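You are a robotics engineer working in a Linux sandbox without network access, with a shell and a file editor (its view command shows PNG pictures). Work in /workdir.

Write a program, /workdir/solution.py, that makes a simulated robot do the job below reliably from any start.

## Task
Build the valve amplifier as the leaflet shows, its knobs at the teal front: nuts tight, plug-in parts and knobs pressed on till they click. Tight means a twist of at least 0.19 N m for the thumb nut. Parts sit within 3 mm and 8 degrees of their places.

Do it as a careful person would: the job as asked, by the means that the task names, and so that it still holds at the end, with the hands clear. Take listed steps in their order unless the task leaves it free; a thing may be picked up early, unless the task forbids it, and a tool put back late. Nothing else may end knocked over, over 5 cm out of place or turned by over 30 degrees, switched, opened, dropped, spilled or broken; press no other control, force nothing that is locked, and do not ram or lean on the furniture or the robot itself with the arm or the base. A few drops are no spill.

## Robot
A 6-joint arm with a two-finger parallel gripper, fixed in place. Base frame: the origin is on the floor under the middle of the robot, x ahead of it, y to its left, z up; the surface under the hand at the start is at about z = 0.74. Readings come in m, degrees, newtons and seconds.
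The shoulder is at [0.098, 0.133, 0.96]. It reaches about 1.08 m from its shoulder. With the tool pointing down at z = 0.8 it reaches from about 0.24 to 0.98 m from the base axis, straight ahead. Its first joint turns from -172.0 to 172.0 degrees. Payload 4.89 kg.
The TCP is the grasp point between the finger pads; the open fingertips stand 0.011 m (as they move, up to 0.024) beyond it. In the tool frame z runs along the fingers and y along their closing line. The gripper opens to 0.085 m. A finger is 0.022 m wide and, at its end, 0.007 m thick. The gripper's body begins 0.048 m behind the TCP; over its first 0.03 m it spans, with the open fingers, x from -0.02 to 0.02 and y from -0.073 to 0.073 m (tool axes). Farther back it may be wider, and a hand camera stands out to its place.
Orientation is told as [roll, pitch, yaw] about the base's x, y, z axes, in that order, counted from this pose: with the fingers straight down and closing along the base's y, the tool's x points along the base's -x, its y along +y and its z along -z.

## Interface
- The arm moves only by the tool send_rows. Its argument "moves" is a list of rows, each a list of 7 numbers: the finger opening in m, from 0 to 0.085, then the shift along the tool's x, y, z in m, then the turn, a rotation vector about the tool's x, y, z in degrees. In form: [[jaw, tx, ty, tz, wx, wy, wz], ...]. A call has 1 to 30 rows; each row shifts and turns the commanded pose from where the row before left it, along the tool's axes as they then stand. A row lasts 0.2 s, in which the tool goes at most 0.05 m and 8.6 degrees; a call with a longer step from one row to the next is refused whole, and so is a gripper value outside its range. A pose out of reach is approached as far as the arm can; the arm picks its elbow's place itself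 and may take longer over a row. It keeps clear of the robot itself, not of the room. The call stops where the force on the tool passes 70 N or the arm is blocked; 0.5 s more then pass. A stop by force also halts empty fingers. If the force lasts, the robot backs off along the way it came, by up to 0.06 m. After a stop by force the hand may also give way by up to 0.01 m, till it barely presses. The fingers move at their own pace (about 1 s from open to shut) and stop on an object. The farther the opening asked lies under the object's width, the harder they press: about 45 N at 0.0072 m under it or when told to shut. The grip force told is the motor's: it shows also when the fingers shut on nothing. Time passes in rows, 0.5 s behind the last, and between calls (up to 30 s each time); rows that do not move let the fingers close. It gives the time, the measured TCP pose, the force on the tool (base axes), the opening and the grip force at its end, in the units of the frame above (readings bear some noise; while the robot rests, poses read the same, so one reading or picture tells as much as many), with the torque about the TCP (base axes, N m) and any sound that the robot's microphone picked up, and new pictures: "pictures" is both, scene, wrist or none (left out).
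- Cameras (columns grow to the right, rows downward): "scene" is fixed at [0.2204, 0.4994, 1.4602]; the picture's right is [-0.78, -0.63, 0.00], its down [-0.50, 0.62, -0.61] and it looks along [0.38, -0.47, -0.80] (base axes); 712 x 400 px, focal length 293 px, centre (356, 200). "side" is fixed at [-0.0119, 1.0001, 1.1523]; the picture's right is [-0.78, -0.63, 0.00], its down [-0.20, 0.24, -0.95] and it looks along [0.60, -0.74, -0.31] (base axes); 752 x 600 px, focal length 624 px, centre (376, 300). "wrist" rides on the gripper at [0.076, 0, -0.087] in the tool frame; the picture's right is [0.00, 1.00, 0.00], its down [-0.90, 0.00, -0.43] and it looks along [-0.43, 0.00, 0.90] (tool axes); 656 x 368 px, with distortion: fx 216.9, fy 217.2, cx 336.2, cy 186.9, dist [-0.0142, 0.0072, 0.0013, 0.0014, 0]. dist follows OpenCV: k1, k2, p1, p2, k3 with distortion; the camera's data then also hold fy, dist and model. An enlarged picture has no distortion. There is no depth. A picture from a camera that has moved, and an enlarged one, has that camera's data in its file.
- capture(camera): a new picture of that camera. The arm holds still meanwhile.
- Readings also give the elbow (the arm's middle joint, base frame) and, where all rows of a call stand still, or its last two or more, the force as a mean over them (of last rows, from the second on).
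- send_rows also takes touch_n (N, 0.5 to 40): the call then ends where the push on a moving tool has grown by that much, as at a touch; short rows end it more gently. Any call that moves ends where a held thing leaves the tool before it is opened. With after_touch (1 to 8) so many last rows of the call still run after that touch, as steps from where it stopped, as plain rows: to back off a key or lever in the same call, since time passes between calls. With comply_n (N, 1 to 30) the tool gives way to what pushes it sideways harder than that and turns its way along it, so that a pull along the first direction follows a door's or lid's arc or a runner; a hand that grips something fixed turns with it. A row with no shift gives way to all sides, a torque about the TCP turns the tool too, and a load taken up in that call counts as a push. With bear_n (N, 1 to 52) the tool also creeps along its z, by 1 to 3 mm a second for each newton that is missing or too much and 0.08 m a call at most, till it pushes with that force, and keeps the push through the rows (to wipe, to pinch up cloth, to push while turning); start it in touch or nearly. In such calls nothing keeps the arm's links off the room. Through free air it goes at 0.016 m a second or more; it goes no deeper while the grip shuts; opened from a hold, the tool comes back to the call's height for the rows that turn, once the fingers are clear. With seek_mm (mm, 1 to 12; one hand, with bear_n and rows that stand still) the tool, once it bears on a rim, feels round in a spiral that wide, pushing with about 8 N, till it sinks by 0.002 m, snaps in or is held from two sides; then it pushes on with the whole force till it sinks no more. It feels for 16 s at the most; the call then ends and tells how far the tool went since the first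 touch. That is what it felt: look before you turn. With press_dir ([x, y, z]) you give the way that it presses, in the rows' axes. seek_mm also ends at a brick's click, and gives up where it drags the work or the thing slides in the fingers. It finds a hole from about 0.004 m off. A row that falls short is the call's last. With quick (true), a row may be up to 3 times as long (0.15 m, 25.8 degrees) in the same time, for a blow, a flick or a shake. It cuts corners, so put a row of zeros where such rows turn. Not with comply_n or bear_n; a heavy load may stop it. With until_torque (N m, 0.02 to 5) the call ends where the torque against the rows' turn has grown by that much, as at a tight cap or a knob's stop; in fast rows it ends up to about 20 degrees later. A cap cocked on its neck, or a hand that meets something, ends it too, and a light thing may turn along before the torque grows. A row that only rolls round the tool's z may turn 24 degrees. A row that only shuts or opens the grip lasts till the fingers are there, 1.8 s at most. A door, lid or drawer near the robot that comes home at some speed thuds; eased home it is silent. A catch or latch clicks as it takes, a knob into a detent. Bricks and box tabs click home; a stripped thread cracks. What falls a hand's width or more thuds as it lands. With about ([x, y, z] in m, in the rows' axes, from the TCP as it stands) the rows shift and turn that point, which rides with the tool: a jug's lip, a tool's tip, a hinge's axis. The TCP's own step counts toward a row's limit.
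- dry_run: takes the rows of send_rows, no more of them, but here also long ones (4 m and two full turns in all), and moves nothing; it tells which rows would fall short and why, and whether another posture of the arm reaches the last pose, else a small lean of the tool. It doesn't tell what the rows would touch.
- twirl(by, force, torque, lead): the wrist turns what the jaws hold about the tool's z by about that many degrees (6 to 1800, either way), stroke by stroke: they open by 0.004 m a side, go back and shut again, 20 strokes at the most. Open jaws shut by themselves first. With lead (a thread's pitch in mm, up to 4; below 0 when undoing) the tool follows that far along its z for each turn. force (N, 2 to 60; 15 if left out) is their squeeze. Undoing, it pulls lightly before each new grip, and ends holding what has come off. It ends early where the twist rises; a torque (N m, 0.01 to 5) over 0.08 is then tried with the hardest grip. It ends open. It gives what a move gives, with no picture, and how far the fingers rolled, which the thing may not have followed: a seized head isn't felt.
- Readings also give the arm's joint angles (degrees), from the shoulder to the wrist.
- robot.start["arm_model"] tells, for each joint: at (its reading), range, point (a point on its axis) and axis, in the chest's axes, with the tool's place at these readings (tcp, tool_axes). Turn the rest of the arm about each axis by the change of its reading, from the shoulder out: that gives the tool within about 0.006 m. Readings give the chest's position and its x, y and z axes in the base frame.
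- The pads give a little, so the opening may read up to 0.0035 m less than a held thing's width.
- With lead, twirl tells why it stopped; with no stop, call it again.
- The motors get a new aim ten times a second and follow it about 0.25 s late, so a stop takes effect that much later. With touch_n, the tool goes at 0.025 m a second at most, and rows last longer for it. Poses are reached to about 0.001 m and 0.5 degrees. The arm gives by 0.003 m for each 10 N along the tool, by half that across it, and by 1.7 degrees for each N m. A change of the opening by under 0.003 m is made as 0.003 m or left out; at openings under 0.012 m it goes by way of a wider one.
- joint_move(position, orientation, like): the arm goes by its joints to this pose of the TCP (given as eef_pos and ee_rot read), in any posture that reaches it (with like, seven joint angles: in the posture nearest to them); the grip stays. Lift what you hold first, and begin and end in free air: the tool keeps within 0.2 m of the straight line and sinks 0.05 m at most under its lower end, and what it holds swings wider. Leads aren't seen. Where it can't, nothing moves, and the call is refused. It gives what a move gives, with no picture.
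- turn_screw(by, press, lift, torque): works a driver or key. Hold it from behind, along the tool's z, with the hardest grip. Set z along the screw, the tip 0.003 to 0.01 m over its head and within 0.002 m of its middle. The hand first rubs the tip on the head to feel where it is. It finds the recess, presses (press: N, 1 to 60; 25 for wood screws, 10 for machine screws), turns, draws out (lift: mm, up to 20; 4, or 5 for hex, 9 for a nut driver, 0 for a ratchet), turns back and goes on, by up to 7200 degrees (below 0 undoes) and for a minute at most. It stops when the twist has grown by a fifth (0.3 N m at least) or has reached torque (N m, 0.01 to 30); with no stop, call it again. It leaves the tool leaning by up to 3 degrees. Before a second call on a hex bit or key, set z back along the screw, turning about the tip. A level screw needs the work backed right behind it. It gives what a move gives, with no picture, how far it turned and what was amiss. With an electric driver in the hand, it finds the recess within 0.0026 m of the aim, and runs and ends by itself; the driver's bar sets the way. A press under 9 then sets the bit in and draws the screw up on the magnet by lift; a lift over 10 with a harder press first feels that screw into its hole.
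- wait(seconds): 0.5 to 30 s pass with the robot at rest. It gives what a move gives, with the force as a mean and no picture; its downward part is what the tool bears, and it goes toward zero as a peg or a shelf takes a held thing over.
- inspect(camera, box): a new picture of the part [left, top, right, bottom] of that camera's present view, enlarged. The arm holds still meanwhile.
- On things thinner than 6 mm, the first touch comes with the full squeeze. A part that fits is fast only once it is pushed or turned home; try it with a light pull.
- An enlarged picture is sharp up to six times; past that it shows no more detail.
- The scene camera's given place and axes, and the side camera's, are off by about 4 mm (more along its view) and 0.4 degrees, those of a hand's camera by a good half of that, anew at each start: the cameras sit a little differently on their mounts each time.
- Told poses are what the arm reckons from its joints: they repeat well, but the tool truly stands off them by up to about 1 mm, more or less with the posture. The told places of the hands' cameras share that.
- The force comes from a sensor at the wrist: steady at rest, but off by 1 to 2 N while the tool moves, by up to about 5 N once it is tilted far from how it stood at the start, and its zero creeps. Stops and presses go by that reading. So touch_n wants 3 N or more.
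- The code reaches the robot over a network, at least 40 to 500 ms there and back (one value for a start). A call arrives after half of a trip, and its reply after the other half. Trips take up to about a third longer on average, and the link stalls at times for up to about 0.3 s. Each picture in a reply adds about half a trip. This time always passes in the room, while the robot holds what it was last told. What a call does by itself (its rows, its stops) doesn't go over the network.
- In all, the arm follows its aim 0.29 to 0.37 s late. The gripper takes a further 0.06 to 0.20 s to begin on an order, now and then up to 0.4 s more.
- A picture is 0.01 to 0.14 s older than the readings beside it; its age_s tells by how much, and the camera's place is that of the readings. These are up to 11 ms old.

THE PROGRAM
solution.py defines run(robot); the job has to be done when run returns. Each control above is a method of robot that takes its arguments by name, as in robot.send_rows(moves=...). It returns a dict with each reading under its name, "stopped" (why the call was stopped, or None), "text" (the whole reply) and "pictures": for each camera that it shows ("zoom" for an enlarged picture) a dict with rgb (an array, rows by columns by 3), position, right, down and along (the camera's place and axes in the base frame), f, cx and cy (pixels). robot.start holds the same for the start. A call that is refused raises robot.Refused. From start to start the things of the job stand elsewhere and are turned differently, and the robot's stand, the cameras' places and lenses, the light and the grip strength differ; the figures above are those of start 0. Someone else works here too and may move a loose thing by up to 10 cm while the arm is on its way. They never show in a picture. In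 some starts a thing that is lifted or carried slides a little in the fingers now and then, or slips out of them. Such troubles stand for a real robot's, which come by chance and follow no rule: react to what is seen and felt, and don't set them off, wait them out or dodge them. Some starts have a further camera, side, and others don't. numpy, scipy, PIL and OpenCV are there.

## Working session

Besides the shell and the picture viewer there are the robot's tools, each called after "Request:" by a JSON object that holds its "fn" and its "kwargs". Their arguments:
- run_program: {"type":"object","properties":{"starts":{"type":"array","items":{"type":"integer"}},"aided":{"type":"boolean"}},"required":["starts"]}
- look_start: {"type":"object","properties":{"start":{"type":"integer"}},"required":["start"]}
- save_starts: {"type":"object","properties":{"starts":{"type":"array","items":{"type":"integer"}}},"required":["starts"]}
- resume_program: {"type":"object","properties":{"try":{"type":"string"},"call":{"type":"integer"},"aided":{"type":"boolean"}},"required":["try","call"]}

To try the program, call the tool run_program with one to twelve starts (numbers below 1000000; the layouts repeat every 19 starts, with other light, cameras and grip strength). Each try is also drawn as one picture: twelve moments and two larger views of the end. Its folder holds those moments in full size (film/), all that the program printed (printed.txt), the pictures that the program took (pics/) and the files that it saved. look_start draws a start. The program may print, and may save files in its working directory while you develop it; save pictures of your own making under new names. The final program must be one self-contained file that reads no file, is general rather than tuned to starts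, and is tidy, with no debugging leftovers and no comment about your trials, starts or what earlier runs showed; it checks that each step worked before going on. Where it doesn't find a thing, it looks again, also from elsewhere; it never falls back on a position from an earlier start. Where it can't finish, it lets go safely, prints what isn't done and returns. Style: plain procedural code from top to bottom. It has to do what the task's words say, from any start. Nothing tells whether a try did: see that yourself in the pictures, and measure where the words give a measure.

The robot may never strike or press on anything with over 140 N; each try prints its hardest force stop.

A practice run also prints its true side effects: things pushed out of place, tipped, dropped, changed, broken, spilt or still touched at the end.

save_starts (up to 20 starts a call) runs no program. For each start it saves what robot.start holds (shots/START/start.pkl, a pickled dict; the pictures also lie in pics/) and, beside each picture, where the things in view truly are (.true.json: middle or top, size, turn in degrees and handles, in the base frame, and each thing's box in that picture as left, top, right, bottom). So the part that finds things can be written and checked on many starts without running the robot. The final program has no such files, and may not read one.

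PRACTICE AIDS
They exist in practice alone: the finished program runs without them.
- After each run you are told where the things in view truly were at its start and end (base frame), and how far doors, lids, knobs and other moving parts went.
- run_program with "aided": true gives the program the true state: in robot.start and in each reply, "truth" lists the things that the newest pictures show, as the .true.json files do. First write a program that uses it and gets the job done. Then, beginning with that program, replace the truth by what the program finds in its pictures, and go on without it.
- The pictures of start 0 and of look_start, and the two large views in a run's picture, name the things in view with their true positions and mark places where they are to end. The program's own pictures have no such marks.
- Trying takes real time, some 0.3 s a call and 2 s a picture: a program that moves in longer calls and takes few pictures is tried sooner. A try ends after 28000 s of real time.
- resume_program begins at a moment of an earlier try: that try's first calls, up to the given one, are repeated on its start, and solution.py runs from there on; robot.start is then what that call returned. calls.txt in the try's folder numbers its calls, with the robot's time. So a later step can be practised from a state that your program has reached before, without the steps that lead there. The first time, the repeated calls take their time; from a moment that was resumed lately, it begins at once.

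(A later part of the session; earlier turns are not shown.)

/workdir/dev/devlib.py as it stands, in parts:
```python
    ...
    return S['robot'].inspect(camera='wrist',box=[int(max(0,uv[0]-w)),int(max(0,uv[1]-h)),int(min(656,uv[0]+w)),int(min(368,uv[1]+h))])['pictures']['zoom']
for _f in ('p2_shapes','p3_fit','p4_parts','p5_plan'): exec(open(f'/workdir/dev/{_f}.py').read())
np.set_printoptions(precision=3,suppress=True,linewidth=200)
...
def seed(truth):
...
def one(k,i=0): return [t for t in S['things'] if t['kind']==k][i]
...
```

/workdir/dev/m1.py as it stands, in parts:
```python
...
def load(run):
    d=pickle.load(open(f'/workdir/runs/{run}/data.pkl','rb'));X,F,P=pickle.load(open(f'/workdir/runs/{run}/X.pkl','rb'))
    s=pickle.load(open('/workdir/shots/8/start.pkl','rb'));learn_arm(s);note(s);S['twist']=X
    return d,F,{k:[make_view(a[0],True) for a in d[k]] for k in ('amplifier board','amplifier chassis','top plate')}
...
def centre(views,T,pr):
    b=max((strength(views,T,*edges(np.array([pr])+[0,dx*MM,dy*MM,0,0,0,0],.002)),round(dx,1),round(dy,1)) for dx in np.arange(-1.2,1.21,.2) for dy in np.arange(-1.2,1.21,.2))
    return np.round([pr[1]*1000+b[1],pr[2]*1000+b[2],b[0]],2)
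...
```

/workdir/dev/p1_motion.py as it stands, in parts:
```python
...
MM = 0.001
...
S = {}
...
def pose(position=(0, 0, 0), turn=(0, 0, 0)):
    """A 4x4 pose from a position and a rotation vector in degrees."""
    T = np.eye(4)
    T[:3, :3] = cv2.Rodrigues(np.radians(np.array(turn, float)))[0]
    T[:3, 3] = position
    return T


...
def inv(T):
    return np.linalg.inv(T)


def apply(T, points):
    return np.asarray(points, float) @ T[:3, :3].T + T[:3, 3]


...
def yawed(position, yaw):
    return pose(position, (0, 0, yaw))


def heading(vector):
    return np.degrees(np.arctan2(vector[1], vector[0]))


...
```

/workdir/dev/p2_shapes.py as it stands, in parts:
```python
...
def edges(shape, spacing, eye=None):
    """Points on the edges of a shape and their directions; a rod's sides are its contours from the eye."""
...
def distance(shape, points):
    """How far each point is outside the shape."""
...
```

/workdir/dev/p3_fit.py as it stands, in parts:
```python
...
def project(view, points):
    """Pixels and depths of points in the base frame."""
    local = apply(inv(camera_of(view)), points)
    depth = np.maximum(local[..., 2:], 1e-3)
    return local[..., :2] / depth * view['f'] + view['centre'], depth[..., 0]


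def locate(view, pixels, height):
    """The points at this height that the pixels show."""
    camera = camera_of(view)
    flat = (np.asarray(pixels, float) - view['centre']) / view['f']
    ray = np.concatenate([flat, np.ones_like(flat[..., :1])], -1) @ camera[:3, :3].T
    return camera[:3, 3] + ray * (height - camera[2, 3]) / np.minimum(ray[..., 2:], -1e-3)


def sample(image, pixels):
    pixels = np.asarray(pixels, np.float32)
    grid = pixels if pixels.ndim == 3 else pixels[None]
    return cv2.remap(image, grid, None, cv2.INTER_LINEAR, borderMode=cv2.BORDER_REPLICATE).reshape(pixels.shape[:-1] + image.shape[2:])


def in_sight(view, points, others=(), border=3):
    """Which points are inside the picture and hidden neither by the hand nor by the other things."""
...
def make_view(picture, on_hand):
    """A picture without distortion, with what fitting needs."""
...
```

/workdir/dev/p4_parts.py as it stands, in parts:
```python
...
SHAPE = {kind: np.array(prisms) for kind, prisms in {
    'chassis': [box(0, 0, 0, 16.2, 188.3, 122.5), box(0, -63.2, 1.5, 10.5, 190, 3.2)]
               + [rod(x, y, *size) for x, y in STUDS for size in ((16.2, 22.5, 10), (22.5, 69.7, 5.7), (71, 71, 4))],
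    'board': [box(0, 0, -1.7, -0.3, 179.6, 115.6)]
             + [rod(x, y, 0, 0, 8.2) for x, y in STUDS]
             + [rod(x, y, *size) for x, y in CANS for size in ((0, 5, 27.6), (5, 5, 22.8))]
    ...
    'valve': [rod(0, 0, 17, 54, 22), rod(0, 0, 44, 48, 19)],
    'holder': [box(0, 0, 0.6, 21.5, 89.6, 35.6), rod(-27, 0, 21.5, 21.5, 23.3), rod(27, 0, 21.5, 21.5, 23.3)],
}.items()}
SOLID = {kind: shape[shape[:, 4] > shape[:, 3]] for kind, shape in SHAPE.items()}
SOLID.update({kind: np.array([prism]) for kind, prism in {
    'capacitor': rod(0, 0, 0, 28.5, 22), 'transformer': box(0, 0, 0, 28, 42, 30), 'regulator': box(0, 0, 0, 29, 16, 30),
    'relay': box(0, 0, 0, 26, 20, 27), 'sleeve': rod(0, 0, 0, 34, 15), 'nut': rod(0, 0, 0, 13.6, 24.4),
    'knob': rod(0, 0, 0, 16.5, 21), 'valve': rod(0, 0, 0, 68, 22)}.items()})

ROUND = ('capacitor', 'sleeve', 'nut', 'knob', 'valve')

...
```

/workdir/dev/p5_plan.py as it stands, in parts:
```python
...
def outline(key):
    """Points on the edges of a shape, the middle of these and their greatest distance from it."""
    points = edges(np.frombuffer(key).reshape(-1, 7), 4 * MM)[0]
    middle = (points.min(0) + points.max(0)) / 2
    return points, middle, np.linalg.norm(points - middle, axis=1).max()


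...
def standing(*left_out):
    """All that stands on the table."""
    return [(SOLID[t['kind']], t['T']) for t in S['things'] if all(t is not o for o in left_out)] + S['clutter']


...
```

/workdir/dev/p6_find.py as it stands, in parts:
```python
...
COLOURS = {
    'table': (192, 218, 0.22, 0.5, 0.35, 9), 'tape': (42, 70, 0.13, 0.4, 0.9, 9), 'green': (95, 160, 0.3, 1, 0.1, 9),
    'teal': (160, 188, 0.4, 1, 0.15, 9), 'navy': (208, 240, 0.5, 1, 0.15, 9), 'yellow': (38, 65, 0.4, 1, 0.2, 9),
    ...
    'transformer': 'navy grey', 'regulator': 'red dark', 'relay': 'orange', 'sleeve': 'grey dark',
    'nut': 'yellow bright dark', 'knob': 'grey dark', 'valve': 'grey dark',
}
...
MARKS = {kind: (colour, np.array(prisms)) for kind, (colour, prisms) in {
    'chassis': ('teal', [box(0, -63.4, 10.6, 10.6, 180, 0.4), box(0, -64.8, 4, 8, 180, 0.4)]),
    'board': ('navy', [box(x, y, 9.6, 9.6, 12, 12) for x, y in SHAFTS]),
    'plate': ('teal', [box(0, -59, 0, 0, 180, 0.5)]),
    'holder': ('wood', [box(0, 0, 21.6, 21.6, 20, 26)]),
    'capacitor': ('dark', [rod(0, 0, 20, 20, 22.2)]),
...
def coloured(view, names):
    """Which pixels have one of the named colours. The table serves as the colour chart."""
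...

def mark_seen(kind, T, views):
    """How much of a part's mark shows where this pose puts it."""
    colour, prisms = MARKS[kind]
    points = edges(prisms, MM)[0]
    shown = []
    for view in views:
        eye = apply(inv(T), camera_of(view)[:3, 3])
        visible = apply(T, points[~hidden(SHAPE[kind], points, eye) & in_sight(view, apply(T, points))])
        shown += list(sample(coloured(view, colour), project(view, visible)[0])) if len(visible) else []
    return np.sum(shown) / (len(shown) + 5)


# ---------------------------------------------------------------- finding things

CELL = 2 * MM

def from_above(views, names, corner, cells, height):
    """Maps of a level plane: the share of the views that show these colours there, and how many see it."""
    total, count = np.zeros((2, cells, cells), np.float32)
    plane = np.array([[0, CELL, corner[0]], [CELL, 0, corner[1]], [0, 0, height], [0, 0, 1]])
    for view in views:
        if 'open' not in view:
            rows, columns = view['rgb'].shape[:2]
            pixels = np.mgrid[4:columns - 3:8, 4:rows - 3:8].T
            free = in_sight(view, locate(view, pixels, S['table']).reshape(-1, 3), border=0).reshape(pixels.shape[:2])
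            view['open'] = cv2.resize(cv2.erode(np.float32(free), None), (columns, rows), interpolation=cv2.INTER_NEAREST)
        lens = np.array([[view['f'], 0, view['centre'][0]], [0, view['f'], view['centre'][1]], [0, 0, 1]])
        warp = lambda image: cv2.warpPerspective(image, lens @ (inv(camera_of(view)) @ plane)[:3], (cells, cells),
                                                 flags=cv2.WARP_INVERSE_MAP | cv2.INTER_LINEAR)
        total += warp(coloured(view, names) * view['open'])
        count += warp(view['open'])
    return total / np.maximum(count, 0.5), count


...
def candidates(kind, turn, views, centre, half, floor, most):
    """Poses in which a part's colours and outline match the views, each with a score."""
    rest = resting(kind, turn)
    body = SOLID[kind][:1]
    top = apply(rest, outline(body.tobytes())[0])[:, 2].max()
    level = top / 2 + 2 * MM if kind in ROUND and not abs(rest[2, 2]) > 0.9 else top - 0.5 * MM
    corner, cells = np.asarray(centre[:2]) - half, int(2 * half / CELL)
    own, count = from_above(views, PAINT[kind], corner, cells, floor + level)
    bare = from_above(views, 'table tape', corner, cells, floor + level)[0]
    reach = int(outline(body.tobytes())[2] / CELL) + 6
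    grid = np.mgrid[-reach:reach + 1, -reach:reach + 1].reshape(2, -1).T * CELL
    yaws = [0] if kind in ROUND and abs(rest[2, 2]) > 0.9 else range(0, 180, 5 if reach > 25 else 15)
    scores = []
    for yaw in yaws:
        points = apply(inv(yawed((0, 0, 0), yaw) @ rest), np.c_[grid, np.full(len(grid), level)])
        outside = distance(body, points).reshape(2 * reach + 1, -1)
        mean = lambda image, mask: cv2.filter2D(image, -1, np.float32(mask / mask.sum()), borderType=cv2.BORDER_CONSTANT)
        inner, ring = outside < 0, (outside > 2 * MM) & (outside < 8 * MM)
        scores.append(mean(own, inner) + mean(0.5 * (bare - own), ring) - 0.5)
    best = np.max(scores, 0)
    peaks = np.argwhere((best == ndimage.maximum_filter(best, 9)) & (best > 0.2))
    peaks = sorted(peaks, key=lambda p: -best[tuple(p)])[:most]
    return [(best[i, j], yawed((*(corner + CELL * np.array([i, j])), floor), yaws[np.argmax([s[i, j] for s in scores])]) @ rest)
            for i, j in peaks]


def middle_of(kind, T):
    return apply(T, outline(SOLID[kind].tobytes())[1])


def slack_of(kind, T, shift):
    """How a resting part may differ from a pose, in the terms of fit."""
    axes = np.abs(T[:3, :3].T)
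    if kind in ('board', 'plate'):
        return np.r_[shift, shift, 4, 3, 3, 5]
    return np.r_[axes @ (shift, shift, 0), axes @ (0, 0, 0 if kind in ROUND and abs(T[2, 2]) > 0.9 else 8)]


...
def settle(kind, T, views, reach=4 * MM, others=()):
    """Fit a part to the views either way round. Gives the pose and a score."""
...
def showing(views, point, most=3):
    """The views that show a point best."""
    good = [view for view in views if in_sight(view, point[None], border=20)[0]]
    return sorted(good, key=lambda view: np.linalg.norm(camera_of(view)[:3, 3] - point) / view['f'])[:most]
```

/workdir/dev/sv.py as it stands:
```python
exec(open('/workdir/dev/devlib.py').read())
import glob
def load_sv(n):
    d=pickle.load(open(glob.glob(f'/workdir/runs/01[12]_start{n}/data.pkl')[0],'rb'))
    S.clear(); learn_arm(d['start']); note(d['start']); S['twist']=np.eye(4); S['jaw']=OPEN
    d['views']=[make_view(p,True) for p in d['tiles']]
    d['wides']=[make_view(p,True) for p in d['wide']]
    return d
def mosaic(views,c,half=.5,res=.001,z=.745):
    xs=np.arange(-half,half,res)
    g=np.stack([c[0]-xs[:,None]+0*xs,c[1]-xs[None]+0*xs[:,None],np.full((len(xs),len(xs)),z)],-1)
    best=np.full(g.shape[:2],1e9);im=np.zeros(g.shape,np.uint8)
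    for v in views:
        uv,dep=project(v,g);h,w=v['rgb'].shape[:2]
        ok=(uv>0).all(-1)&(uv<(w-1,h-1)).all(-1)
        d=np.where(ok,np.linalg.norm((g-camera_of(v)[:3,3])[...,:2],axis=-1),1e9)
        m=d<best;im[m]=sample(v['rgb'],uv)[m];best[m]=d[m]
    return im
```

View /tmp/o.png

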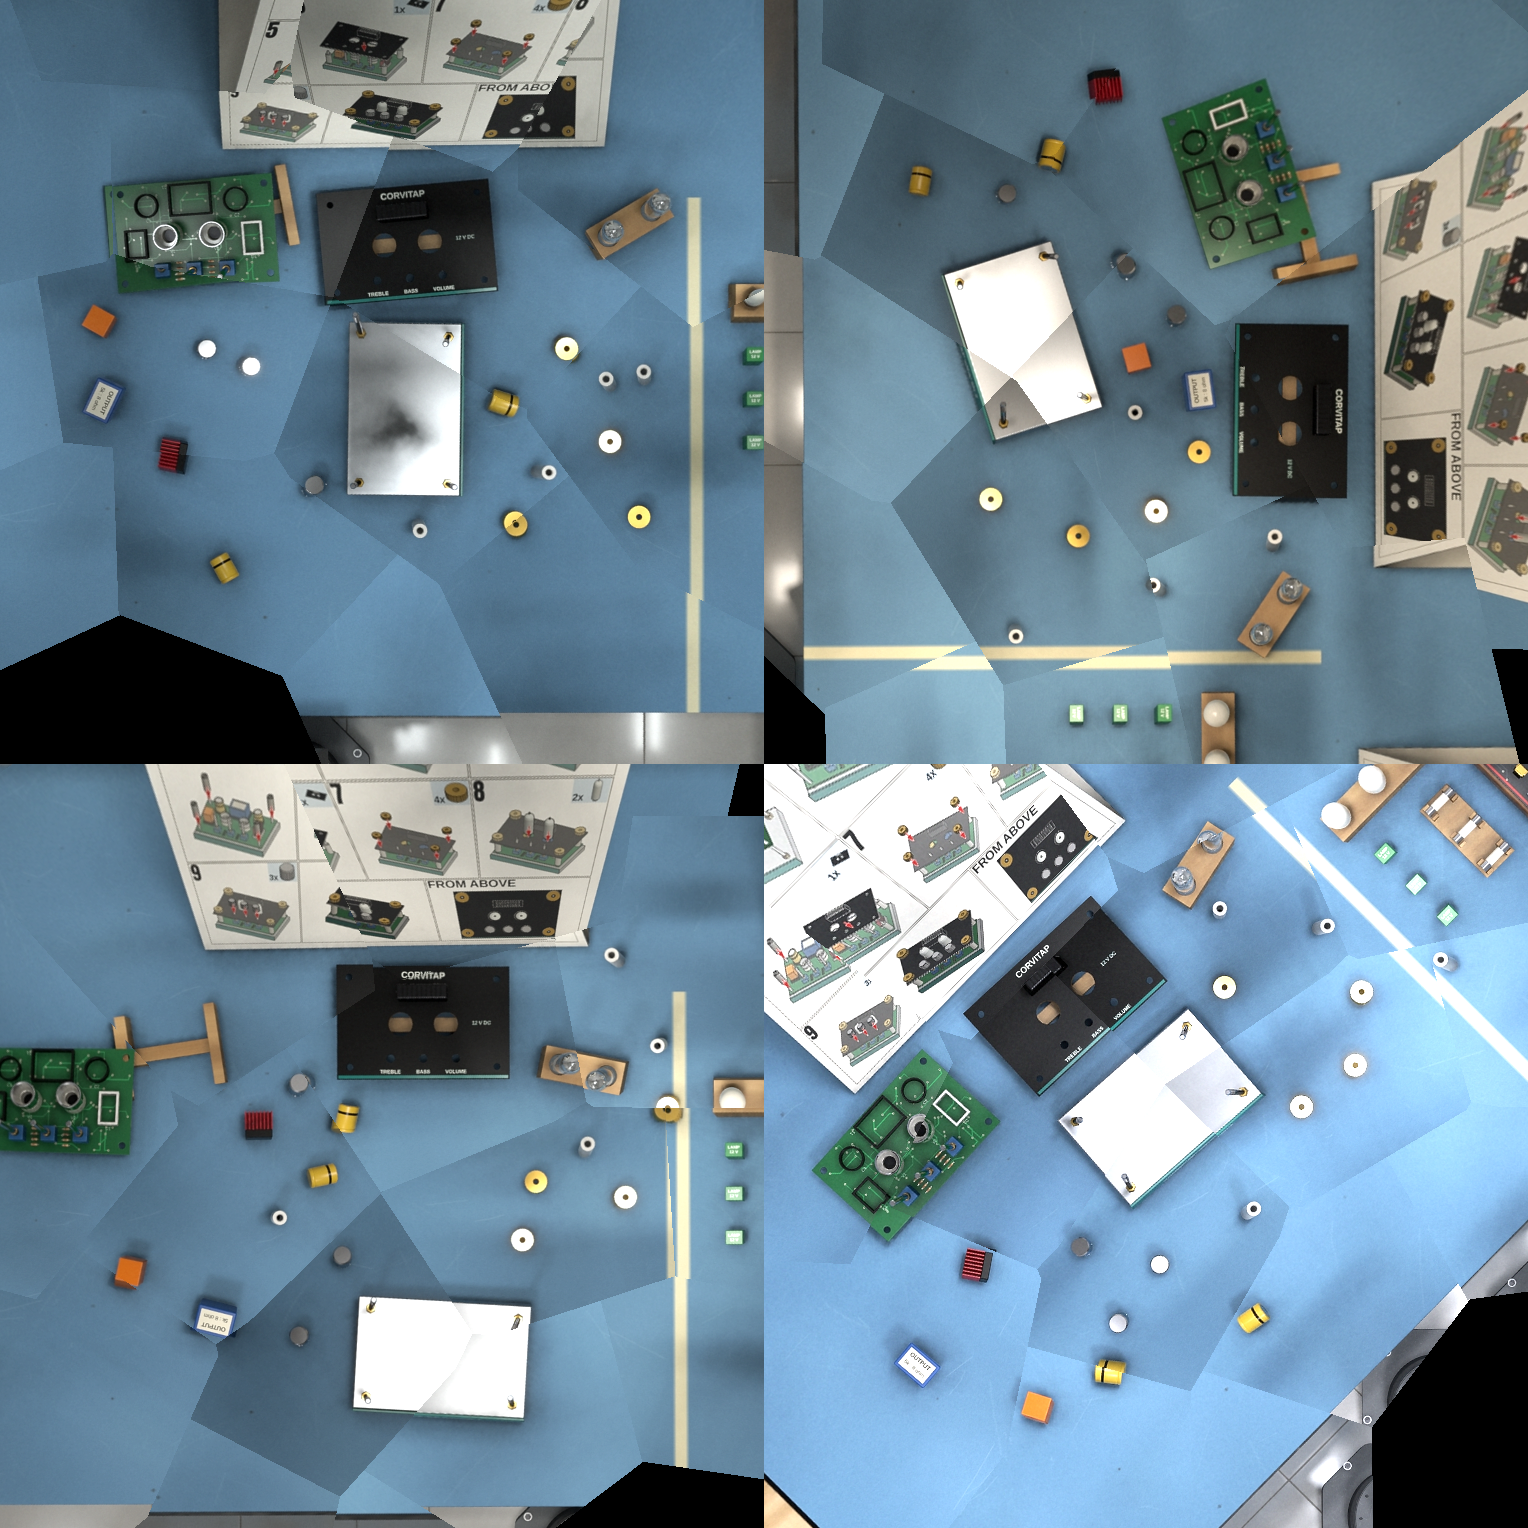

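```bash
cd /workdir; python3 - <<'E'
import re
p=open('dev/p6_find.py').read()
p=p.replace("'green': (95, 160, 0.3, 1, 0.1, 9)","'green': (85, 165, 0.1, 1, 0.1, 9)")
p=p.replace("'nut': 'yellow bright dark', 'knob': 'grey dark', 'valve': 'grey dark',","'nut': 'yellow bright dark', 'knob': 'grey dark', 'valve': 'grey dark', 'hem': 'grey',")
p=p.replace('''def from_above(views, names, corner, cells, height):
    """Maps of a level plane: the share of the views that show these colours there, and how many see it."""''','''def unhidden(view, others):
    """Which pixels show neither the hand nor one of the others."""
    rows, columns = view['rgb'].shape[:2]
    if 'open' not in view:
        pixels = np.mgrid[4:columns - 3:8, 4:rows - 3:8].T
        free = in_sight(view, locate(view, pixels, S['table']).reshape(-1, 3), border=0).reshape(pixels.shape[:2])
        view['open'] = cv2.resize(cv2.erode(np.float32(free), None), (columns, rows), interpolation=cv2.INTER_NEAREST)
    mask = view['open'].copy()
    for shape, T in others:
        pixels, depth = project(view, apply(T, outline(shape.tobytes())[0]))
        if (depth > 0.03).any():
            hull = cv2.convexHull(np.int32(pixels[depth > 0.03]))
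            cv2.polylines(cv2.fillConvexPoly(mask, hull, 0), [hull], True, 0, 7)
    return mask


def from_above(views, names, corner, cells, height, others=()):
    """Maps of a level plane: the share of the views that show these colours there, and how many see it."""''')
p=p.replace('''        if 'open' not in view:
            rows, columns = view['rgb'].shape[:2]
            pixels = np.mgrid[4:columns - 3:8, 4:rows - 3:8].T
            free = in_sight(view, locate(view, pixels, S['table']).reshape(-1, 3), border=0).reshape(pixels.shape[:2])
            view['open'] = cv2.resize(cv2.erode(np.float32(free), None), (columns, rows), interpolation=cv2.INTER_NEAREST)
        lens =''','''        mask = unhidden(view, others)
        lens =''')
p=p.replace("coloured(view, names) * view['open'])","coloured(view, names) * mask)").replace("warp(view['open'])","warp(mask)")
p=p.replace("body = SOLID[kind][:1]","body = SOLID[kind][:1]")
p+='''

def overlaps(kind, T, others):
    points = np.vstack([middle_of(kind, T), (apply(T, outline(SOLID[kind][:1].tobytes())[0][::7]) + middle_of(kind, T)) / 2])
    return any(distance(shape, apply(inv(U), points)).min() < 0 for shape, U in others)


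def missing(kind):
    return COUNT[kind] - sum(thing['kind'] == kind for thing in S['things'])


def search(kinds, views, centre, half, usual=True, floor=0.0):
    """Look in the views for the missing parts of these kinds and add the likeliest to the things."""
    found = []
    for kind in filter(missing, kinds):
        for turn in ATTITUDES[kind][:1 if usual else None]:
            height = S['table'] + floor + (12 * MM if kind in ('board', 'plate') else 0)
            for match, T in candidates(kind, turn, views, centre, half, height, COUNT[kind] + 6):
                near = showing(views, middle_of(kind, T))
                if near and not overlaps(kind, T, standing()):
                    T, score = settle(kind, T, near, 6 * MM if kind in BIG else 4 * MM)
                    found.append((score + 0.6 * match - 0.3 * np.linalg.norm((T[:3, 3] - centre)[:2]), score, kind, T))
    for merit, score, kind, T in sorted(found, key=lambda item: -item[0]):
        if missing(kind) and merit > 0.6 and not overlaps(kind, T, standing()):
            S['things'].append({'kind': kind, 'T': T, 'merit': merit, 'score': score})
    return found


def find_leaflet(views, centre):
    """The leaflet leans away from the parts; it is found by its lower edge."""
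    fits = []
    for match, T in candidates('hem', (0, 0, 0), views, centre, 0.6, S['table'], 6):
        T = yawed(T[:3, 3], heading(T[:3, 0]) + (180 if apply(inv(T), centre)[1] > 0 else 0)) @ pose((0, -9 * MM, 0), (60, 0, 0))
        near = showing(views, T[:3, 3], 4)
        T, score = fit(SHAPE['leaflet'], T, near, (15, 2, 8, 0, 2, 2), 12 * MM)
        fits.append((match + score, match, score, T))
    return max(fits, key=lambda item: item[0]), fits


def map_table(views, centre, half=0.6):
    """Note where the table is bare, and what else than the kit stands on it."""
    corner, cells, known = centre[:2] - half, int(2 * half / CELL), standing()
    bare = from_above(views, 'table tape', corner, cells, S['table'])[0] > 0.3
    S['bare'] = corner, ndimage.distance_transform_edt(bare) * CELL
    levels = [from_above(views, 'table tape', corner, cells, S['table'] + height, known) for height in (0.008, 0.025, 0.045)]
    solid = [ndimage.binary_opening((share < 0.2) & (count > 0.5), iterations=2) for share, count in levels]
    blobs, number = ndimage.label(solid[0])
    for label in range(1, number + 1):
        blob = blobs == label
        if 120 * MM ** 2 < blob.sum() * CELL ** 2 < 0.012:
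            height = 70 if (blob & solid[2]).sum() > 20 else 40 if (blob & solid[1]).sum() > 20 else 20
            strips = []
            for row in range(np.flatnonzero(blob.any(1))[0], np.flatnonzero(blob.any(1))[-1] + 1, 3):
                for run, in ndimage.find_objects(ndimage.label(blob[row:row + 3].any(0))[0]):
                    strips.append(box(2 * row + 2, run.start + run.stop - 1, 0, height, 6, 2 * (run.stop - run.start)))
            S['clutter'].append((np.array(strips), pose((*corner, S['table']))))
'''
open('dev/p6_find.py','w').write(p)
p=open('dev/p4_parts.py').read()
p=p.replace("rod(27, 0, 21.5, 21.5, 23.3)],","rod(27, 0, 21.5, 21.5, 23.3)]\n              + [rod(x, 0, *size) for x in (-27, 27) for size in ((22, 59, 22), (49, 53, 19))],\n    'leaflet': [box(0, 153.5, -2, 0, 429, 307)],\n    'hem': [box(0, 0, 0, 12, 424, 10)],")
p=p.replace("'valve': rod(0, 0, 0, 68, 22)}","'valve': rod(0, 0, 0, 68, 22), 'holder': box(0, 0, 0, 21.5, 90, 36)}")
p=p.replace("ROUND = (","""COUNT = {'chassis': 1, 'board': 1, 'plate': 1, 'holder': 1, 'capacitor': 2, 'transformer': 1, 'regulator': 1, 'relay': 1,
         'sleeve': 4, 'nut': 4, 'knob': 3, 'valve': 2}
BIG = ('chassis', 'board', 'plate')
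UPRIGHT, ON_SIDE, ON_END, UPSIDE_DOWN = (0, 0, 0), (0, 90, 0), (90, 0, 0), (180, 0, 0)
# The ways in which a part may rest, the likeliest first.
ATTITUDES = {kind: [UPRIGHT] for kind in COUNT} | {
    'capacitor': [ON_SIDE, UPRIGHT], 'transformer': [UPRIGHT, ON_SIDE, ON_END], 'regulator': [ON_SIDE, UPRIGHT, ON_END],
    'relay': [ON_SIDE, UPRIGHT], 'sleeve': [UPRIGHT, ON_SIDE], 'nut': [UPRIGHT, UPSIDE_DOWN, ON_SIDE],
    'knob': [UPRIGHT, UPSIDE_DOWN, ON_SIDE], 'valve': [ON_SIDE, UPRIGHT]}
ROUND = (""")
open('dev/p4_parts.py','w').write(p)
E
sed -i "s/'p4_parts','p5_plan')/'p4_parts','p5_plan','p6_find')/" dev/devlib.py
cat > /tmp/a.py <<'E'
exec(open('/workdir/dev/sv.py').read())
import sys
res={}
for n in range(int(sys.argv[1]),19,2):
    d=load_sv(n); tr=d['truth']; seed(tr); S['tint']=np.array([85,115,140.]); truth=S['things'];S['things']=[]
    c=np.mean([t['centre'] for t in tr if t['name'] in('amplifier board','top plate','amplifier chassis')],0)
    t0=time.time();V=d['views']
    search(BIG,V,c,.5)
    for th in S['things']:
        th['T'],s=fit(SHAPE[th['kind']],th['T'],showing(V,middle_of(th['kind'],th['T']),6),slack_of(th['kind'],th['T'],5),3*MM,calibrate=True)
    (m,a,b,L),fits=find_leaflet(V,c); S['clutter'].append((SOLID['leaflet'],L))
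    found=search([k for k in COUNT if k!='valve'],V,c,.56)
    h=one('holder')
    for x in (-27,27): S['things'].append({'kind':'valve','T':h['T']@pose((x*MM,0,5*MM)),'merit':9})
    rest=[(round(f[0],2),f[2]) for f in sorted(found,key=lambda f:-f[0]) if not overlaps(f[2],f[3],standing())][:2]
    map_table(V,c)
    err=max((min([np.linalg.norm((middle_of(t['kind'],t['T'])-middle_of(u['kind'],u['T']))[:2]) for u in S['things'] if u['kind']==t['kind']],default=9)*1000,t['kind']) for t in truth)
    print(n,round(time.time()-t0),'n',len(S['things']),'err',round(err[0],1),err[1],'weakest',[(round(t['merit'],2),t['kind']) for t in sorted(S['things'],key=lambda t:t['merit'])[:2]],'next',rest,'leaf',round(a,2),round(b,2),np.round(sorted(f[0] for f in fits)[-2:],2),'cl',len(S['clutter']))
    pickle.dump({k:S[k] for k in ('things','clutter','bare','twist')}|{'c':c},open(f'/tmp/sv{n}.pkl','wb'))
E
export OMP_NUM_THREADS=1; (python3 /tmp/a.py 0 & python3 /tmp/a.py 1; wait) 2>&1 | sed 's/np.float64//g' | tail -20
```

```text
1 9 n 22 err 5.5 chassis weakest [((1.05), 'transformer'), ((1.09), 'holder')] next [((0.68), 'sleeve'), ((0.61), 'regulator')] leaf 0.55 0.74 [1.23 1.28] cl 6
3 9 n 22 err 3.3 chassis weakest [((1.15), 'transformer'), ((1.16), 'board')] next [((0.81), 'holder'), ((0.75), 'holder')] leaf 0.47 0.97 [1.4  1.44] cl 9
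5 9 n 22 err 2.8 plate weakest [((1.05), 'holder'), ((1.09), 'sleeve')] next [((0.88), 'holder'), ((0.71), 'holder')] leaf 0.35 0.99 [1.25 1.34] cl 8
7 8 n 22 err 7.9 board weakest [((0.88), 'nut'), ((0.91), 'nut')] next [((0.65), 'holder'), ((0.62), 'knob')] leaf 0.49 0.81 [1.29 1.3 ] cl 9
9 9 n 22 err 2.1 board weakest [((1.14), 'transformer'), ((1.16), 'holder')] next [((0.74), 'knob'), ((0.72), 'regulator')] leaf 0.36 0.98 [1.33 1.34] cl 8
11 8 n 22 err 2.6 plate weakest [((1.09), 'relay'), ((1.15), 'holder')] next [((0.78), 'holder'), ((0.74), 'holder')] leaf 0.52 0.82 [1.26 1.34] cl 9
13 9 n 22 err 1.3 plate weakest [((1.12), 'holder'), ((1.13), 'transformer')] next [((0.76), 'regulator'), ((0.73), 'holder')] leaf 0.5 0.88 [1.03 1.38] cl 8
15 9 n 22 err 2.0 transformer weakest [((0.89), 'transformer'), ((1.19), 'holder')] next [((0.83), 'holder'), ((0.53), 'nut')] leaf 0.5 0.91 [1.13 1.4 ] cl 9
17 10 n 22 err 2.9 plate weakest [((1.09), 'holder'), ((1.2), 'transformer')] next [((0.66), 'knob'), ((0.64), 'regulator')] leaf 0.26 0.98 [1.21 1.23] cl 7
0 9 n 22 err 3.5 plate weakest [((1.04), 'chassis'), ((1.15), 'transformer')] next [((0.81), 'holder'), ((0.72), 'regulator')] leaf 0.49 0.88 [1.32 1.38] cl 9
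2 9 n 22 err 3.1 chassis weakest [((1.12), 'holder'), ((1.14), 'transformer')] next [((0.76), 'holder'), ((0.74), 'knob')] leaf 0.43 0.81 [0.98 1.24] cl 10
4 9 n 22 err 1.2 valve weakest [((1.13), 'relay'), ((1.19), 'plate')] next [((0.94), 'holder'), ((0.91), 'holder')] leaf 0.66 0.66 [1.31 1.32] cl 3
6 9 n 22 err 3.8 plate weakest [((1.14), 'holder'), ((1.2), 'transformer')] next [((0.79), 'holder'), ((0.76), 'holder')] leaf 0.46 0.84 [1.27 1.31] cl 9
8 9 n 22 err 2.3 board weakest [((1.17), 'holder'), ((1.21), 'relay')] next [((0.94), 'holder'), ((0.88), 'holder')] leaf 0.42 0.97 [1.35 1.39] cl 9
10 9 n 22 err 2.0 chassis weakest [((1.15), 'holder'), ((1.21), 'relay')] next [((0.77), 'holder'), ((0.71), 'knob')] leaf 0.33 0.84 [1.03 1.17] cl 9
12 10 n 22 err 2.0 plate weakest [((1.15), 'knob'), ((1.16), 'holder')] next [((0.95), 'holder'), ((0.89), 'holder')] leaf 0.47 0.99 [1.36 1.46] cl 8
14 10 n 22 err 5.2 board weakest [((1.11), 'chassis'), ((1.11), 'transformer')] next [((0.77), 'holder'), ((0.69), 'knob')] leaf 0.51 0.88 [1.15 1.39] cl 14
16 9 n 22 err 1.6 chassis weakest [((1.12), 'holder'), ((1.24), 'sleeve')] next [((0.94), 'holder'), ((0.89), 'holder')] leaf 0.37 1.0 [1.36 1.37] cl 10
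18 10 n 22 err 2.0 valve weakest [((1.13), 'knob'), ((1.14), 'holder')] next [((0.77), 'holder'), ((0.72), 'holder')] leaf 0.35 0.85 [1.15 1.21] cl 9
```

```bash
cd /workdir; cat > /tmp/c.py <<'E'
exec(open('/workdir/dev/sv.py').read())
import sys
ims=[]
for n in map(int,sys.argv[1:]):
    d=load_sv(n); r=pickle.load(open(f'/tmp/sv{n}.pkl','rb'));c=r['c'];S['twist']=r['twist']
    half,res=.56,.0022
    im=np.clip(mosaic(d['views'],c,half=half,res=res,z=.7404)*1.2,0,255).astype(np.uint8)[...,::-1].copy()
    px=lambda P:np.int32(np.c_[(c[1]+half-P[:,1]),(c[0]+half-P[:,0])]/res)
    for sh,T in r['clutter']:
        P=apply(T,edges(sh,.002)[0]);h=sh[:,4].max()
        for u,v in px(P): cv2.circle(im,(int(u),int(v)),0,(0,0,255) if h>.06 else (0,128,255) if h>.03 else (0,255,0) if h>0 else (255,0,255),-1)
    for t in r['things']:
        u,v=px(middle_of(t['kind'],t['T'])[None])[0];cv2.putText(im,t['kind'][:2],(int(u)+4,int(v)-4),0,.35,(0,255,255))
    cv2.putText(im,str(n),(5,20),0,.7,(0,255,255));ims.append(im)
cv2.imwrite('/tmp/o.png',np.vstack([np.hstack(ims[i:i+3]) for i in range(0,len(ims),3)]))
E
python3 /tmp/c.py 1 4 7 10 14 2 17 5 0
```

```text
(no output)
```

View /tmp/o.png

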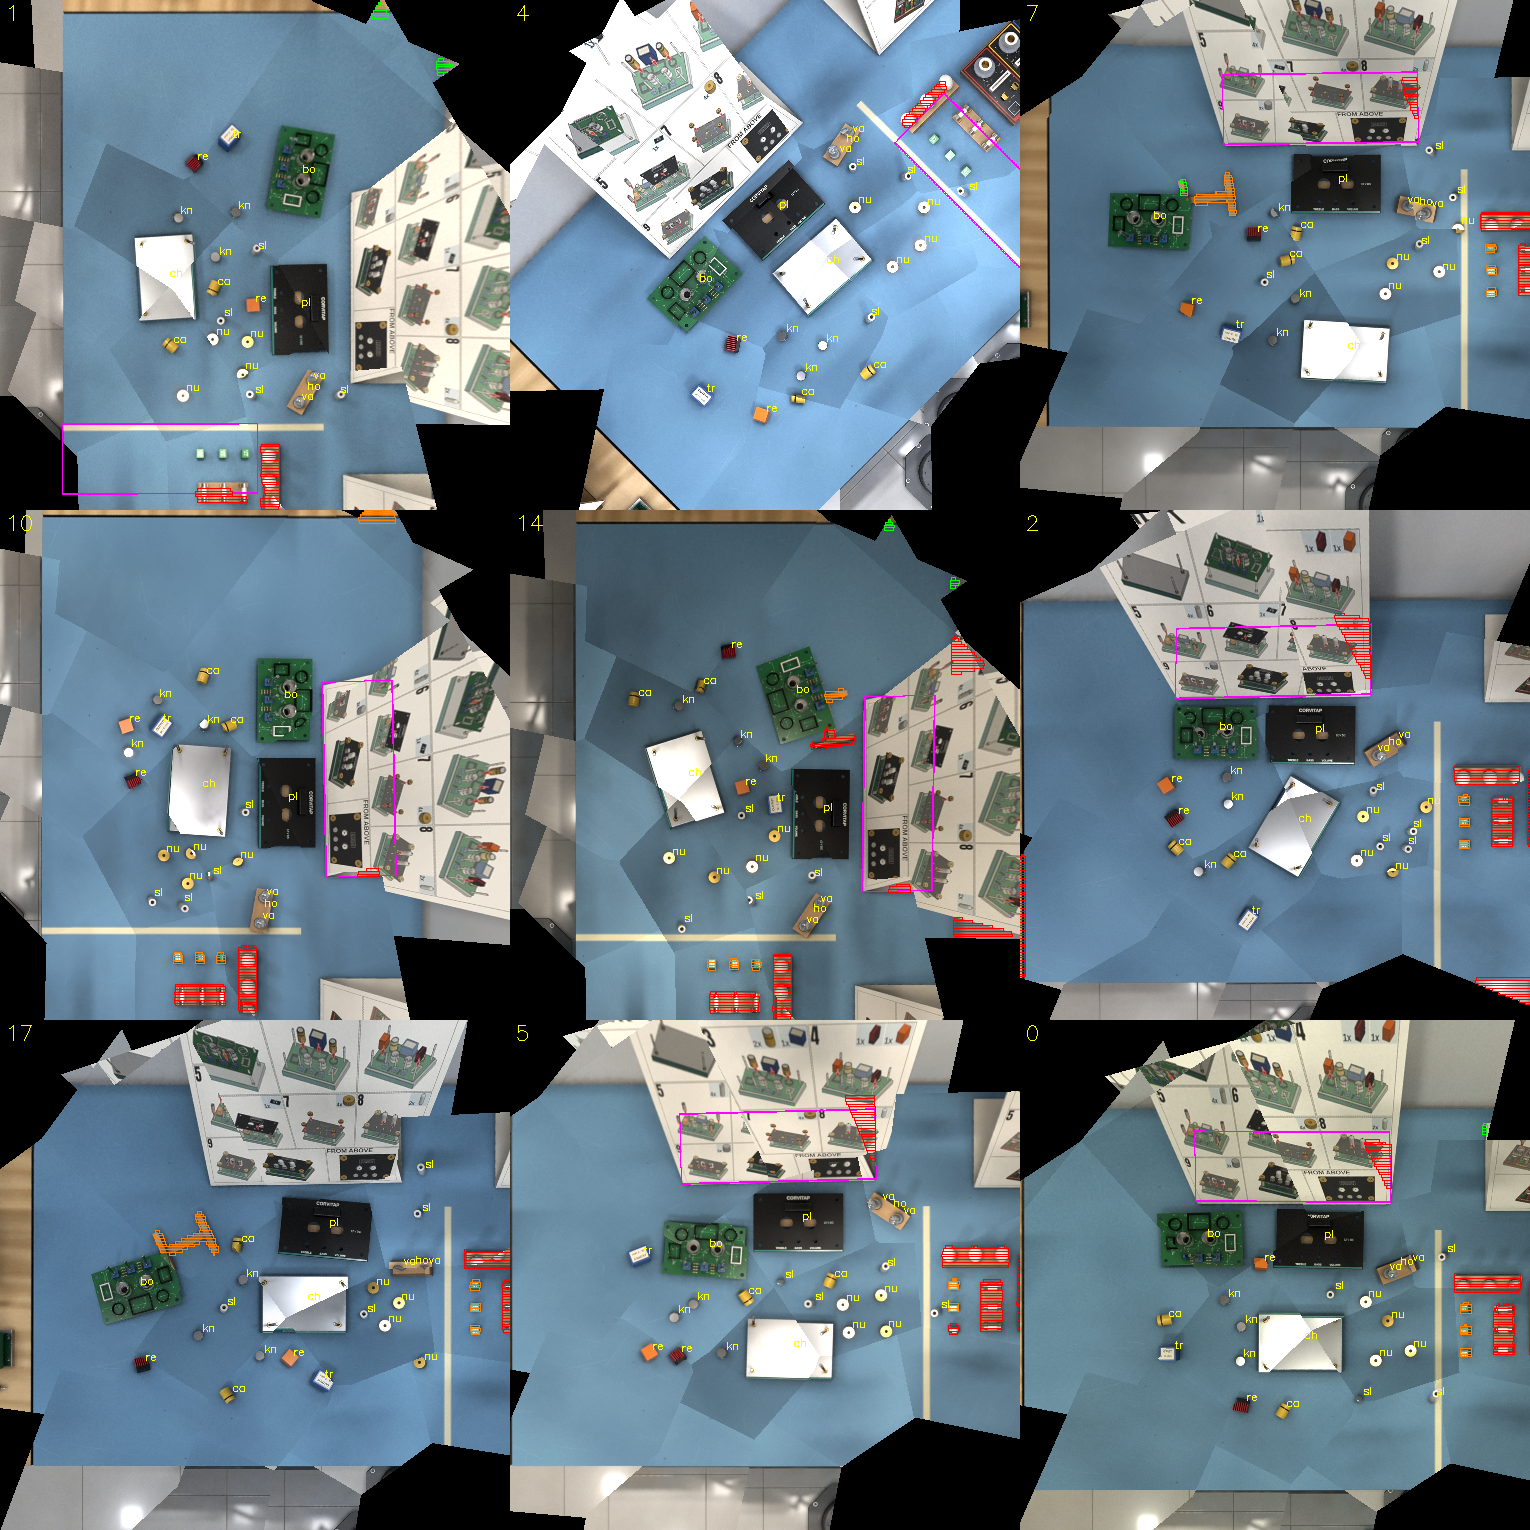

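```bash
cd /workdir; python3 - <<'E'
p=open('dev/p6_find.py').read()
p=p.replace("'hem': 'grey',","'hem': 'bright',")
a=p.index("def find_leaflet");
p=p[:a]+'''def find_leaflet(views, centre):
    """The leaflet's pose. It leans away from the parts and is found by its lower edge."""
    fits = []
    sheet = np.c_[np.mgrid[-0.2:0.2:0.02, 0.01:0.2:0.02].reshape(2, -1).T, np.zeros(200)]
    for match, T in candidates('hem', UPRIGHT, views, centre, 0.6, S['table'], 30):
        T = yawed(T[:3, 3], heading(T[:3, 0]) + (180 if apply(inv(T), centre)[1] > 0 else 0)) @ pose((0, -9 * MM, 0), (60, 0, 0))
        paper = share_of('bright', apply(T, sheet), views) - 3 * share_of('table', apply(T, sheet), views)
        if paper > 0.2:
            T, score = fit(SHAPE['leaflet'], T, showing(views, T[:3, 3], 4), (15, 2, 8, 0, 2, 2), 12 * MM)
            fits.append((match + score + paper - 2 * np.linalg.norm(T[:3, 3] - centre), T))
    return max(fits, key=lambda item: item[0], default=(0, None)), fits


def map_table(views, centre, half=0.6):
    """Note where the table is bare, and what else than the kit stands on it."""
    corner, cells = centre[:2] - half, int(2 * half / CELL)
    bare = from_above(views, 'table', corner, cells, S['table'])[0] > 0.3
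    S['bare'] = corner, ndimage.distance_transform_edt(bare) * CELL
    share, count = from_above(views, 'table tape', corner, cells, S['table'] + 8 * MM, standing())
    blobs, number = ndimage.label(ndimage.binary_opening((share < 0.2) & (count > 0.5), iterations=2))
    for label, (rows, columns) in enumerate(ndimage.find_objects(blobs), 1):
        blob = blobs[rows, columns] == label
        if 120 * MM ** 2 < blob.sum() * CELL ** 2 < 0.012:
            height = 20 if ndimage.distance_transform_edt(np.pad(blob, 1)).max() * CELL < 14 * MM else 70
            strips = [box(2 * row + 2, run.start + run.stop - 1, 0, height, 6, 2 * (run.stop - run.start))
                      for row in range(0, len(blob), 3) for run, in ndimage.find_objects(ndimage.label(blob[row:row + 3].any(0))[0])]
            S['clutter'].append((np.array(strips), pose((*(corner + CELL * np.array([rows.start, columns.start])), S['table']))))
'''
a=p.index("def mark_seen");b=p.index("# ---------------------------------------------------------------- finding")
p=p[:a]+'''def share_of(names, points, views, others=()):
    """The share of the points that show these colours, where they are in sight."""
    shown = []
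    for view in views:
        seen = points[in_sight(view, points, others)]
        shown += list(sample(coloured(view, names), project(view, seen)[0])) if len(seen) else []
    return np.sum(shown) / (len(shown) + 5)


def mark_seen(kind, T, views):
    """How much of a part's mark shows where this pose puts it."""
    colour, prisms = MARKS[kind]
    return share_of(colour, apply(T, edges(prisms, MM)[0]), views, [(SHAPE[kind] - np.array([0, 0, 0, -1, 1, 1, 1]) * 0.8 * MM, T)])


'''+p[b:]
open('dev/p6_find.py','w').write(p)
E
cat > /tmp/b.py <<'E'
exec(open('/workdir/dev/sv.py').read())
import sys
for n in range(int(sys.argv[1]),19,2):
    d=load_sv(n); tr=d['truth']; seed(tr); S['tint']=np.array([85,115,140.]); truth=S['things'];S['things']=[]
    c=np.mean([t['centre'] for t in tr if t['name'] in('amplifier board','top plate','amplifier chassis')],0)
    S['twist']=pickle.load(open(f'/tmp/sv{n}.pkl','rb'))['twist']
    (m,L),fits=find_leaflet(d['views'],c)
    pl=[t for t in truth if t['kind']=='plate'][0]
    s=f"{n} leaf {np.round(sorted(f[0] for f in fits)[::-1][:3],2)} plate in leaf frame {np.round(apply(inv(yawed(L[:3,3],heading(L[:3,0]))),pl['T'][:3,3])*1000)} yaw {heading(L[:3,0]):.1f} z {L[2,3]*1000:.0f} |"
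    S['twist']=np.eye(4)
    V=[make_view(d['start']['pictures']['scene'],False),d['wides'][0]]
    for k in BIG:
        tk=[t for t in truth if t['kind']==k][0]
        cs=candidates(k,UPRIGHT,V,np.array([.5,0]),1.1,.752,2)
        s+=f' {k} '+' '.join(f"{m:.2f}({np.linalg.norm((T-tk['T'])[:2,3])*1000:.0f})" for m,T in cs)
    print(s)
E
export OMP_NUM_THREADS=1; time (python3 /tmp/b.py 0 & python3 /tmp/b.py 1; wait) 2>&1 | sed 's/np.float64//g' | tail -20
```

```text
0 leaf [1.43] plate in leaf frame [ 59. -84.  24.] yaw -90.3 z 733 | chassis 0.89(7) 0.55(40) board 0.54(5) 0.37(1286) plate 0.68(2) 0.38(929)
2 leaf [1.44] plate in leaf frame [ 85. -86.  24.] yaw -88.7 z 734 | chassis 0.89(12) 0.65(550) board 0.48(6) 0.31(44) plate 0.72(9) 0.31(39)
4 leaf [1.17] plate in leaf frame [ 24. -96.  20.] yaw -43.8 z 737 | chassis 0.63(10) 0.62(24) board 0.39(6) 0.26(48) plate 0.61(2) 0.37(820)
6 leaf [1.27] plate in leaf frame [  54. -114.   16.] yaw -91.0 z 741 | chassis 0.79(4) 0.48(676) board 0.48(6) 0.46(16) plate 0.67(4) 0.65(15)
Traceback (most recent call last):
  File "/tmp/b.py", line 9, in <module>
    s=f"{n} leaf {np.round(sorted(f[0] for f in fits)[::-1][:3],2)} plate in leaf frame {np.round(apply(inv(yawed(L[:3,3],heading(L[:3,0]))),pl['T'][:3,3])*1000)} yaw {heading(L[:3,0]):.1f} z {L[2,3]*1000:.0f} |"
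                                                                                                                  ~^^^^^^
TypeError: 'NoneType' object is not subscriptable
1 leaf [1.39 0.17] plate in leaf frame [  55. -114.   16.] yaw 179.2 z 741 | chassis 0.63(12) 0.59(12) board 0.41(1310) 0.39(9) plate 0.55(4) 0.54(15)
3 leaf [0.18] plate in leaf frame [ 295. -591.   18.] yaw 0.0 z 739 | chassis 0.81(6) 0.54(580) board 0.36(21) 0.30(25) plate 0.56(26) 0.37(521)
5 leaf [1.3  0.07 0.02] plate in leaf frame [ 41. -91.  19.] yaw -88.6 z 738 | chassis 0.80(10) 0.43(55) board 0.54(6) 0.35(43) plate 0.68(4) 0.32(645)
7 leaf [1.23] plate in leaf frame [ 26. -93.  26.] yaw -89.3 z 732 | chassis 0.81(8) 0.43(53) board 0.40(11) 0.34(9) plate 0.58(2) 0.44(34)
9 leaf [1.18] plate in leaf frame [ 11. -86.  14.] yaw -90.6 z 743 | chassis 0.61(12) 0.43(417) board 0.35(5) 0.28(35) plate 0.44(11) 0.33(9)
11 leaf [1.28] plate in leaf frame [ 50. -84.  17.] yaw -45.2 z 741 | chassis 0.56(25) 0.40(29) board 0.48(6) plate 0.63(3) 0.28(635)
13 leaf [1.64 0.27] plate in leaf frame [  30. -102.   22.] yaw 179.4 z 735 | chassis 0.77(8) 0.44(572) board 0.48(5) 0.38(42) plate 0.66(5) 0.44(623)
15 leaf [1.44] plate in leaf frame [ 39. -79.  14.] yaw -90.1 z 744 | chassis 0.66(8) 0.64(22) board 0.42(13) 0.27(55) plate 0.53(11) 0.25(1199)
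17 leaf [1.23] plate in leaf frame [  42. -102.   17.] yaw -89.5 z 741 | chassis 0.79(7) 0.77(20) board 0.54(15) 0.35(1392) plate 0.79(5) 0.28(814)
real	1m17.403s
user	1m45.826s
sys	0m6.089s
```

```bash
cd /workdir; grep -n -A12 "^n3\|^n " runs/019_start27/printed.txt | cut -c1-330 | tail -24; grep -n -A10 "^n3\|^n " runs/019_start46/printed.txt | cut -c1-330 | tail -14; grep -rh "left the\|leaves\|NO WAY" runs/01[678]*/printed.txt | cut -c1-300 | head; tail -5 runs/020_start27/calls.txt | cut -c1-250; grep -n "calib" runs/01[4-9]*/solution.py runs/01[4-9]*/printed.txt | cut -c1-250
```

```text
225 602.2 s send_rows
226 603.8 s send_rows
227 605.4 s send_rows
228 611.6 s send_rows
229 611.7 s inspect
runs/014_start8/solution.py:5:    calib(b)
runs/014_start8/solution.py:26:    calib(b)
runs/015_start8/solution.py:5:    calib(b)
runs/015_start8/solution.py:26:    calib(b)
runs/019_start27/solution.py:8:    calib(b)
runs/019_start27/solution.py:11:    calib(b);S['table']=b['T'][2,3]-.025;c['T'][2,3]=S['table']
runs/019_start46/solution.py:8:    calib(b)
runs/019_start46/solution.py:11:    calib(b);S['table']=b['T'][2,3]-.025;c['T'][2,3]=S['table']
runs/014_start8/printed.txt:7:    calib(b)
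runs/014_start8/printed.txt:9:  File "<string>", line 93, in calib
runs/015_start8/printed.txt:2:calib 0.91 [ 0.18 -0.74 -1.43] [ 0.02  0.31 -0.05] [722.4 459.6 756.3] [  0.    0.  -85.2]
runs/015_start8/printed.txt:17:calib 0.92 [ 1.05 -0.6  -1.6 ] [0.04 0.06 0.3 ] [559.1 290.7 765.7] [  0.1   0.1 -90.3]
runs/019_start27/printed.txt:2:calib 0.9 [ 0.06 -0.74 -2.53] [-0.01  0.24 -0.01] [722.4 459.4 756.8] [ -0.   -0.  -85.5]
runs/019_start27/printed.txt:11:calib 0.91 [ 0.2  -1.22 -2.07] [-0.08  0.2   0.02] [558.1 289.6 765.5] [ -0.   -0.  -89.8]
runs/019_start46/printed.txt:2:calib 0.77 [-2.7   1.93  0.67] [-0.2  -0.18  0.12] [722.1 460.  756.9] [ -0.2   0.1 -85.7]
runs/019_start46/printed.txt:11:calib 0.79 [-3.42  1.93  1.11] [-0.15  0.05 -0.3 ] [559.2 290.3 765.2] [ -0.3   0.1 -89.8]
```

```bash
cd /workdir; tail -32 runs/019_start27/solution.py | cut -c1-260; tail -22 runs/019_start27/printed.txt | cut -c1-260; grep -rh "stopped\|None" runs/018*/printed.txt | sort | uniq | cut -c1-200 | tail -5
```

```text
exec(open('/workdir/dev/devlib.py').read())
def run(robot):
    begin(robot); seed(robot.start['truth'])
    for p in ((.641,.144),(.6125,.093),(.5615,.078),(.451,.080)): S['things'].append({'kind':'nut','T':yawed((*p,S['table']),0)})
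    S['things'].append({'kind':'knob','T':yawed((.3965,.3767,S['table']),0)})
    S['things'].append({'kind':'holder','T':yawed((.6897,.0424,S['table']),-95.3)})
    b,c,p=one('board'),one('chassis'),one('plate')
    calib(b)
    travel(viewpoint(c['T'][:3,3],20,0,.22));v=look_at(c);c['T'],s=fit(SHAPE['chassis'],c['T'],[v],(4,4,0,0,0,3))
    w,goal=xplug(b,c,pose((0,0,.025)),'board',(0,),.06,());xrelease(b,w,.012)
    calib(b);S['table']=b['T'][2,3]-.025;c['T'][2,3]=S['table']
    for i,(x,y) in enumerate(STUDS):
        s=one('sleeve',i)
        w,goal=xplug(s,c,pose((x*MM,y*MM,.025)),f'sl{i}',range(0,360,15),.058,());xrelease(s,w)
    travel(viewpoint(c['T'][:3,3],20,0,.22));v=look_at(c);c['T'],s=fit(SHAPE['chassis'],c['T'],[v],(4,4,0,0,0,3),others=standing(c));print('c',s)
    w,goal=xplug(p,c,pose((0,0,.062)),'plate',(0,),.028,());xrelease(p,w,.012)
    n=one('nut',3)
    w,goal=xplug(n,p,pose((-.081,-.048,0)),'nut',range(0,360,15),.022,())
    print(S['reply']['joint angles'])
    store()
    r=robot.twirl(by=720,force=15,torque=.25,lead=1.0);print(r['text'])
nut prefit 0.93 [-0.2  0.3 -0. ]
nut_0 inhand 0.96 shift(tool) [-0.2   0.17  0.94] turn [-0.79 -0.38  0.01]
w 0.0248 None
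ref 0.89 [ 0.3 -0.   0. ] [ 0. -0.  0.]
nut_2 inhand 0.99 shift(tool) [ 0.07 -0.03 -0.12] turn [ 0.13 -0.21  0.  ]
down | stopped in row 8: touch | z 836.6 F [ 0.  -0.1  0.3] w 24.8 g 38.1 
[0.4 0.  6.3] [-0.  -0.2  0. ]
[26.1, 25.0, 0.0, 107.7, 132.4, 89.8, -154.2]
clock: 293.6
eef_pos: [0.5093, 0.3703, 0.8344]
ee_rot: [0.4, 0.9, 0.4]
contact_force: [0.2, 0.1, -0.6]
mean force: [0.21, 0.14, -0.55]
ft_torque: [0.01, 0.01, 0.0]
width: 0.0381
grip_force: 0.0
joint angles: [25.9, 25.2, 0.0, 107.6, 132.2, 89.2, 25.4]
elbow: [0.2199, 0.0851, 1.3439]
chest position: [0.0, 0.0001, 0.96]
chest axes: [[1.0, 0.0, 0.0], [0.0, 1.0, 0.0], [0.0, 0.0, 1.0]]
fingers rolled: 720.0
strokes: 5
w 0.0055 None
w 0.0144 None
w 0.0149 None
w 0.0161 None
w 0.0247 None
```

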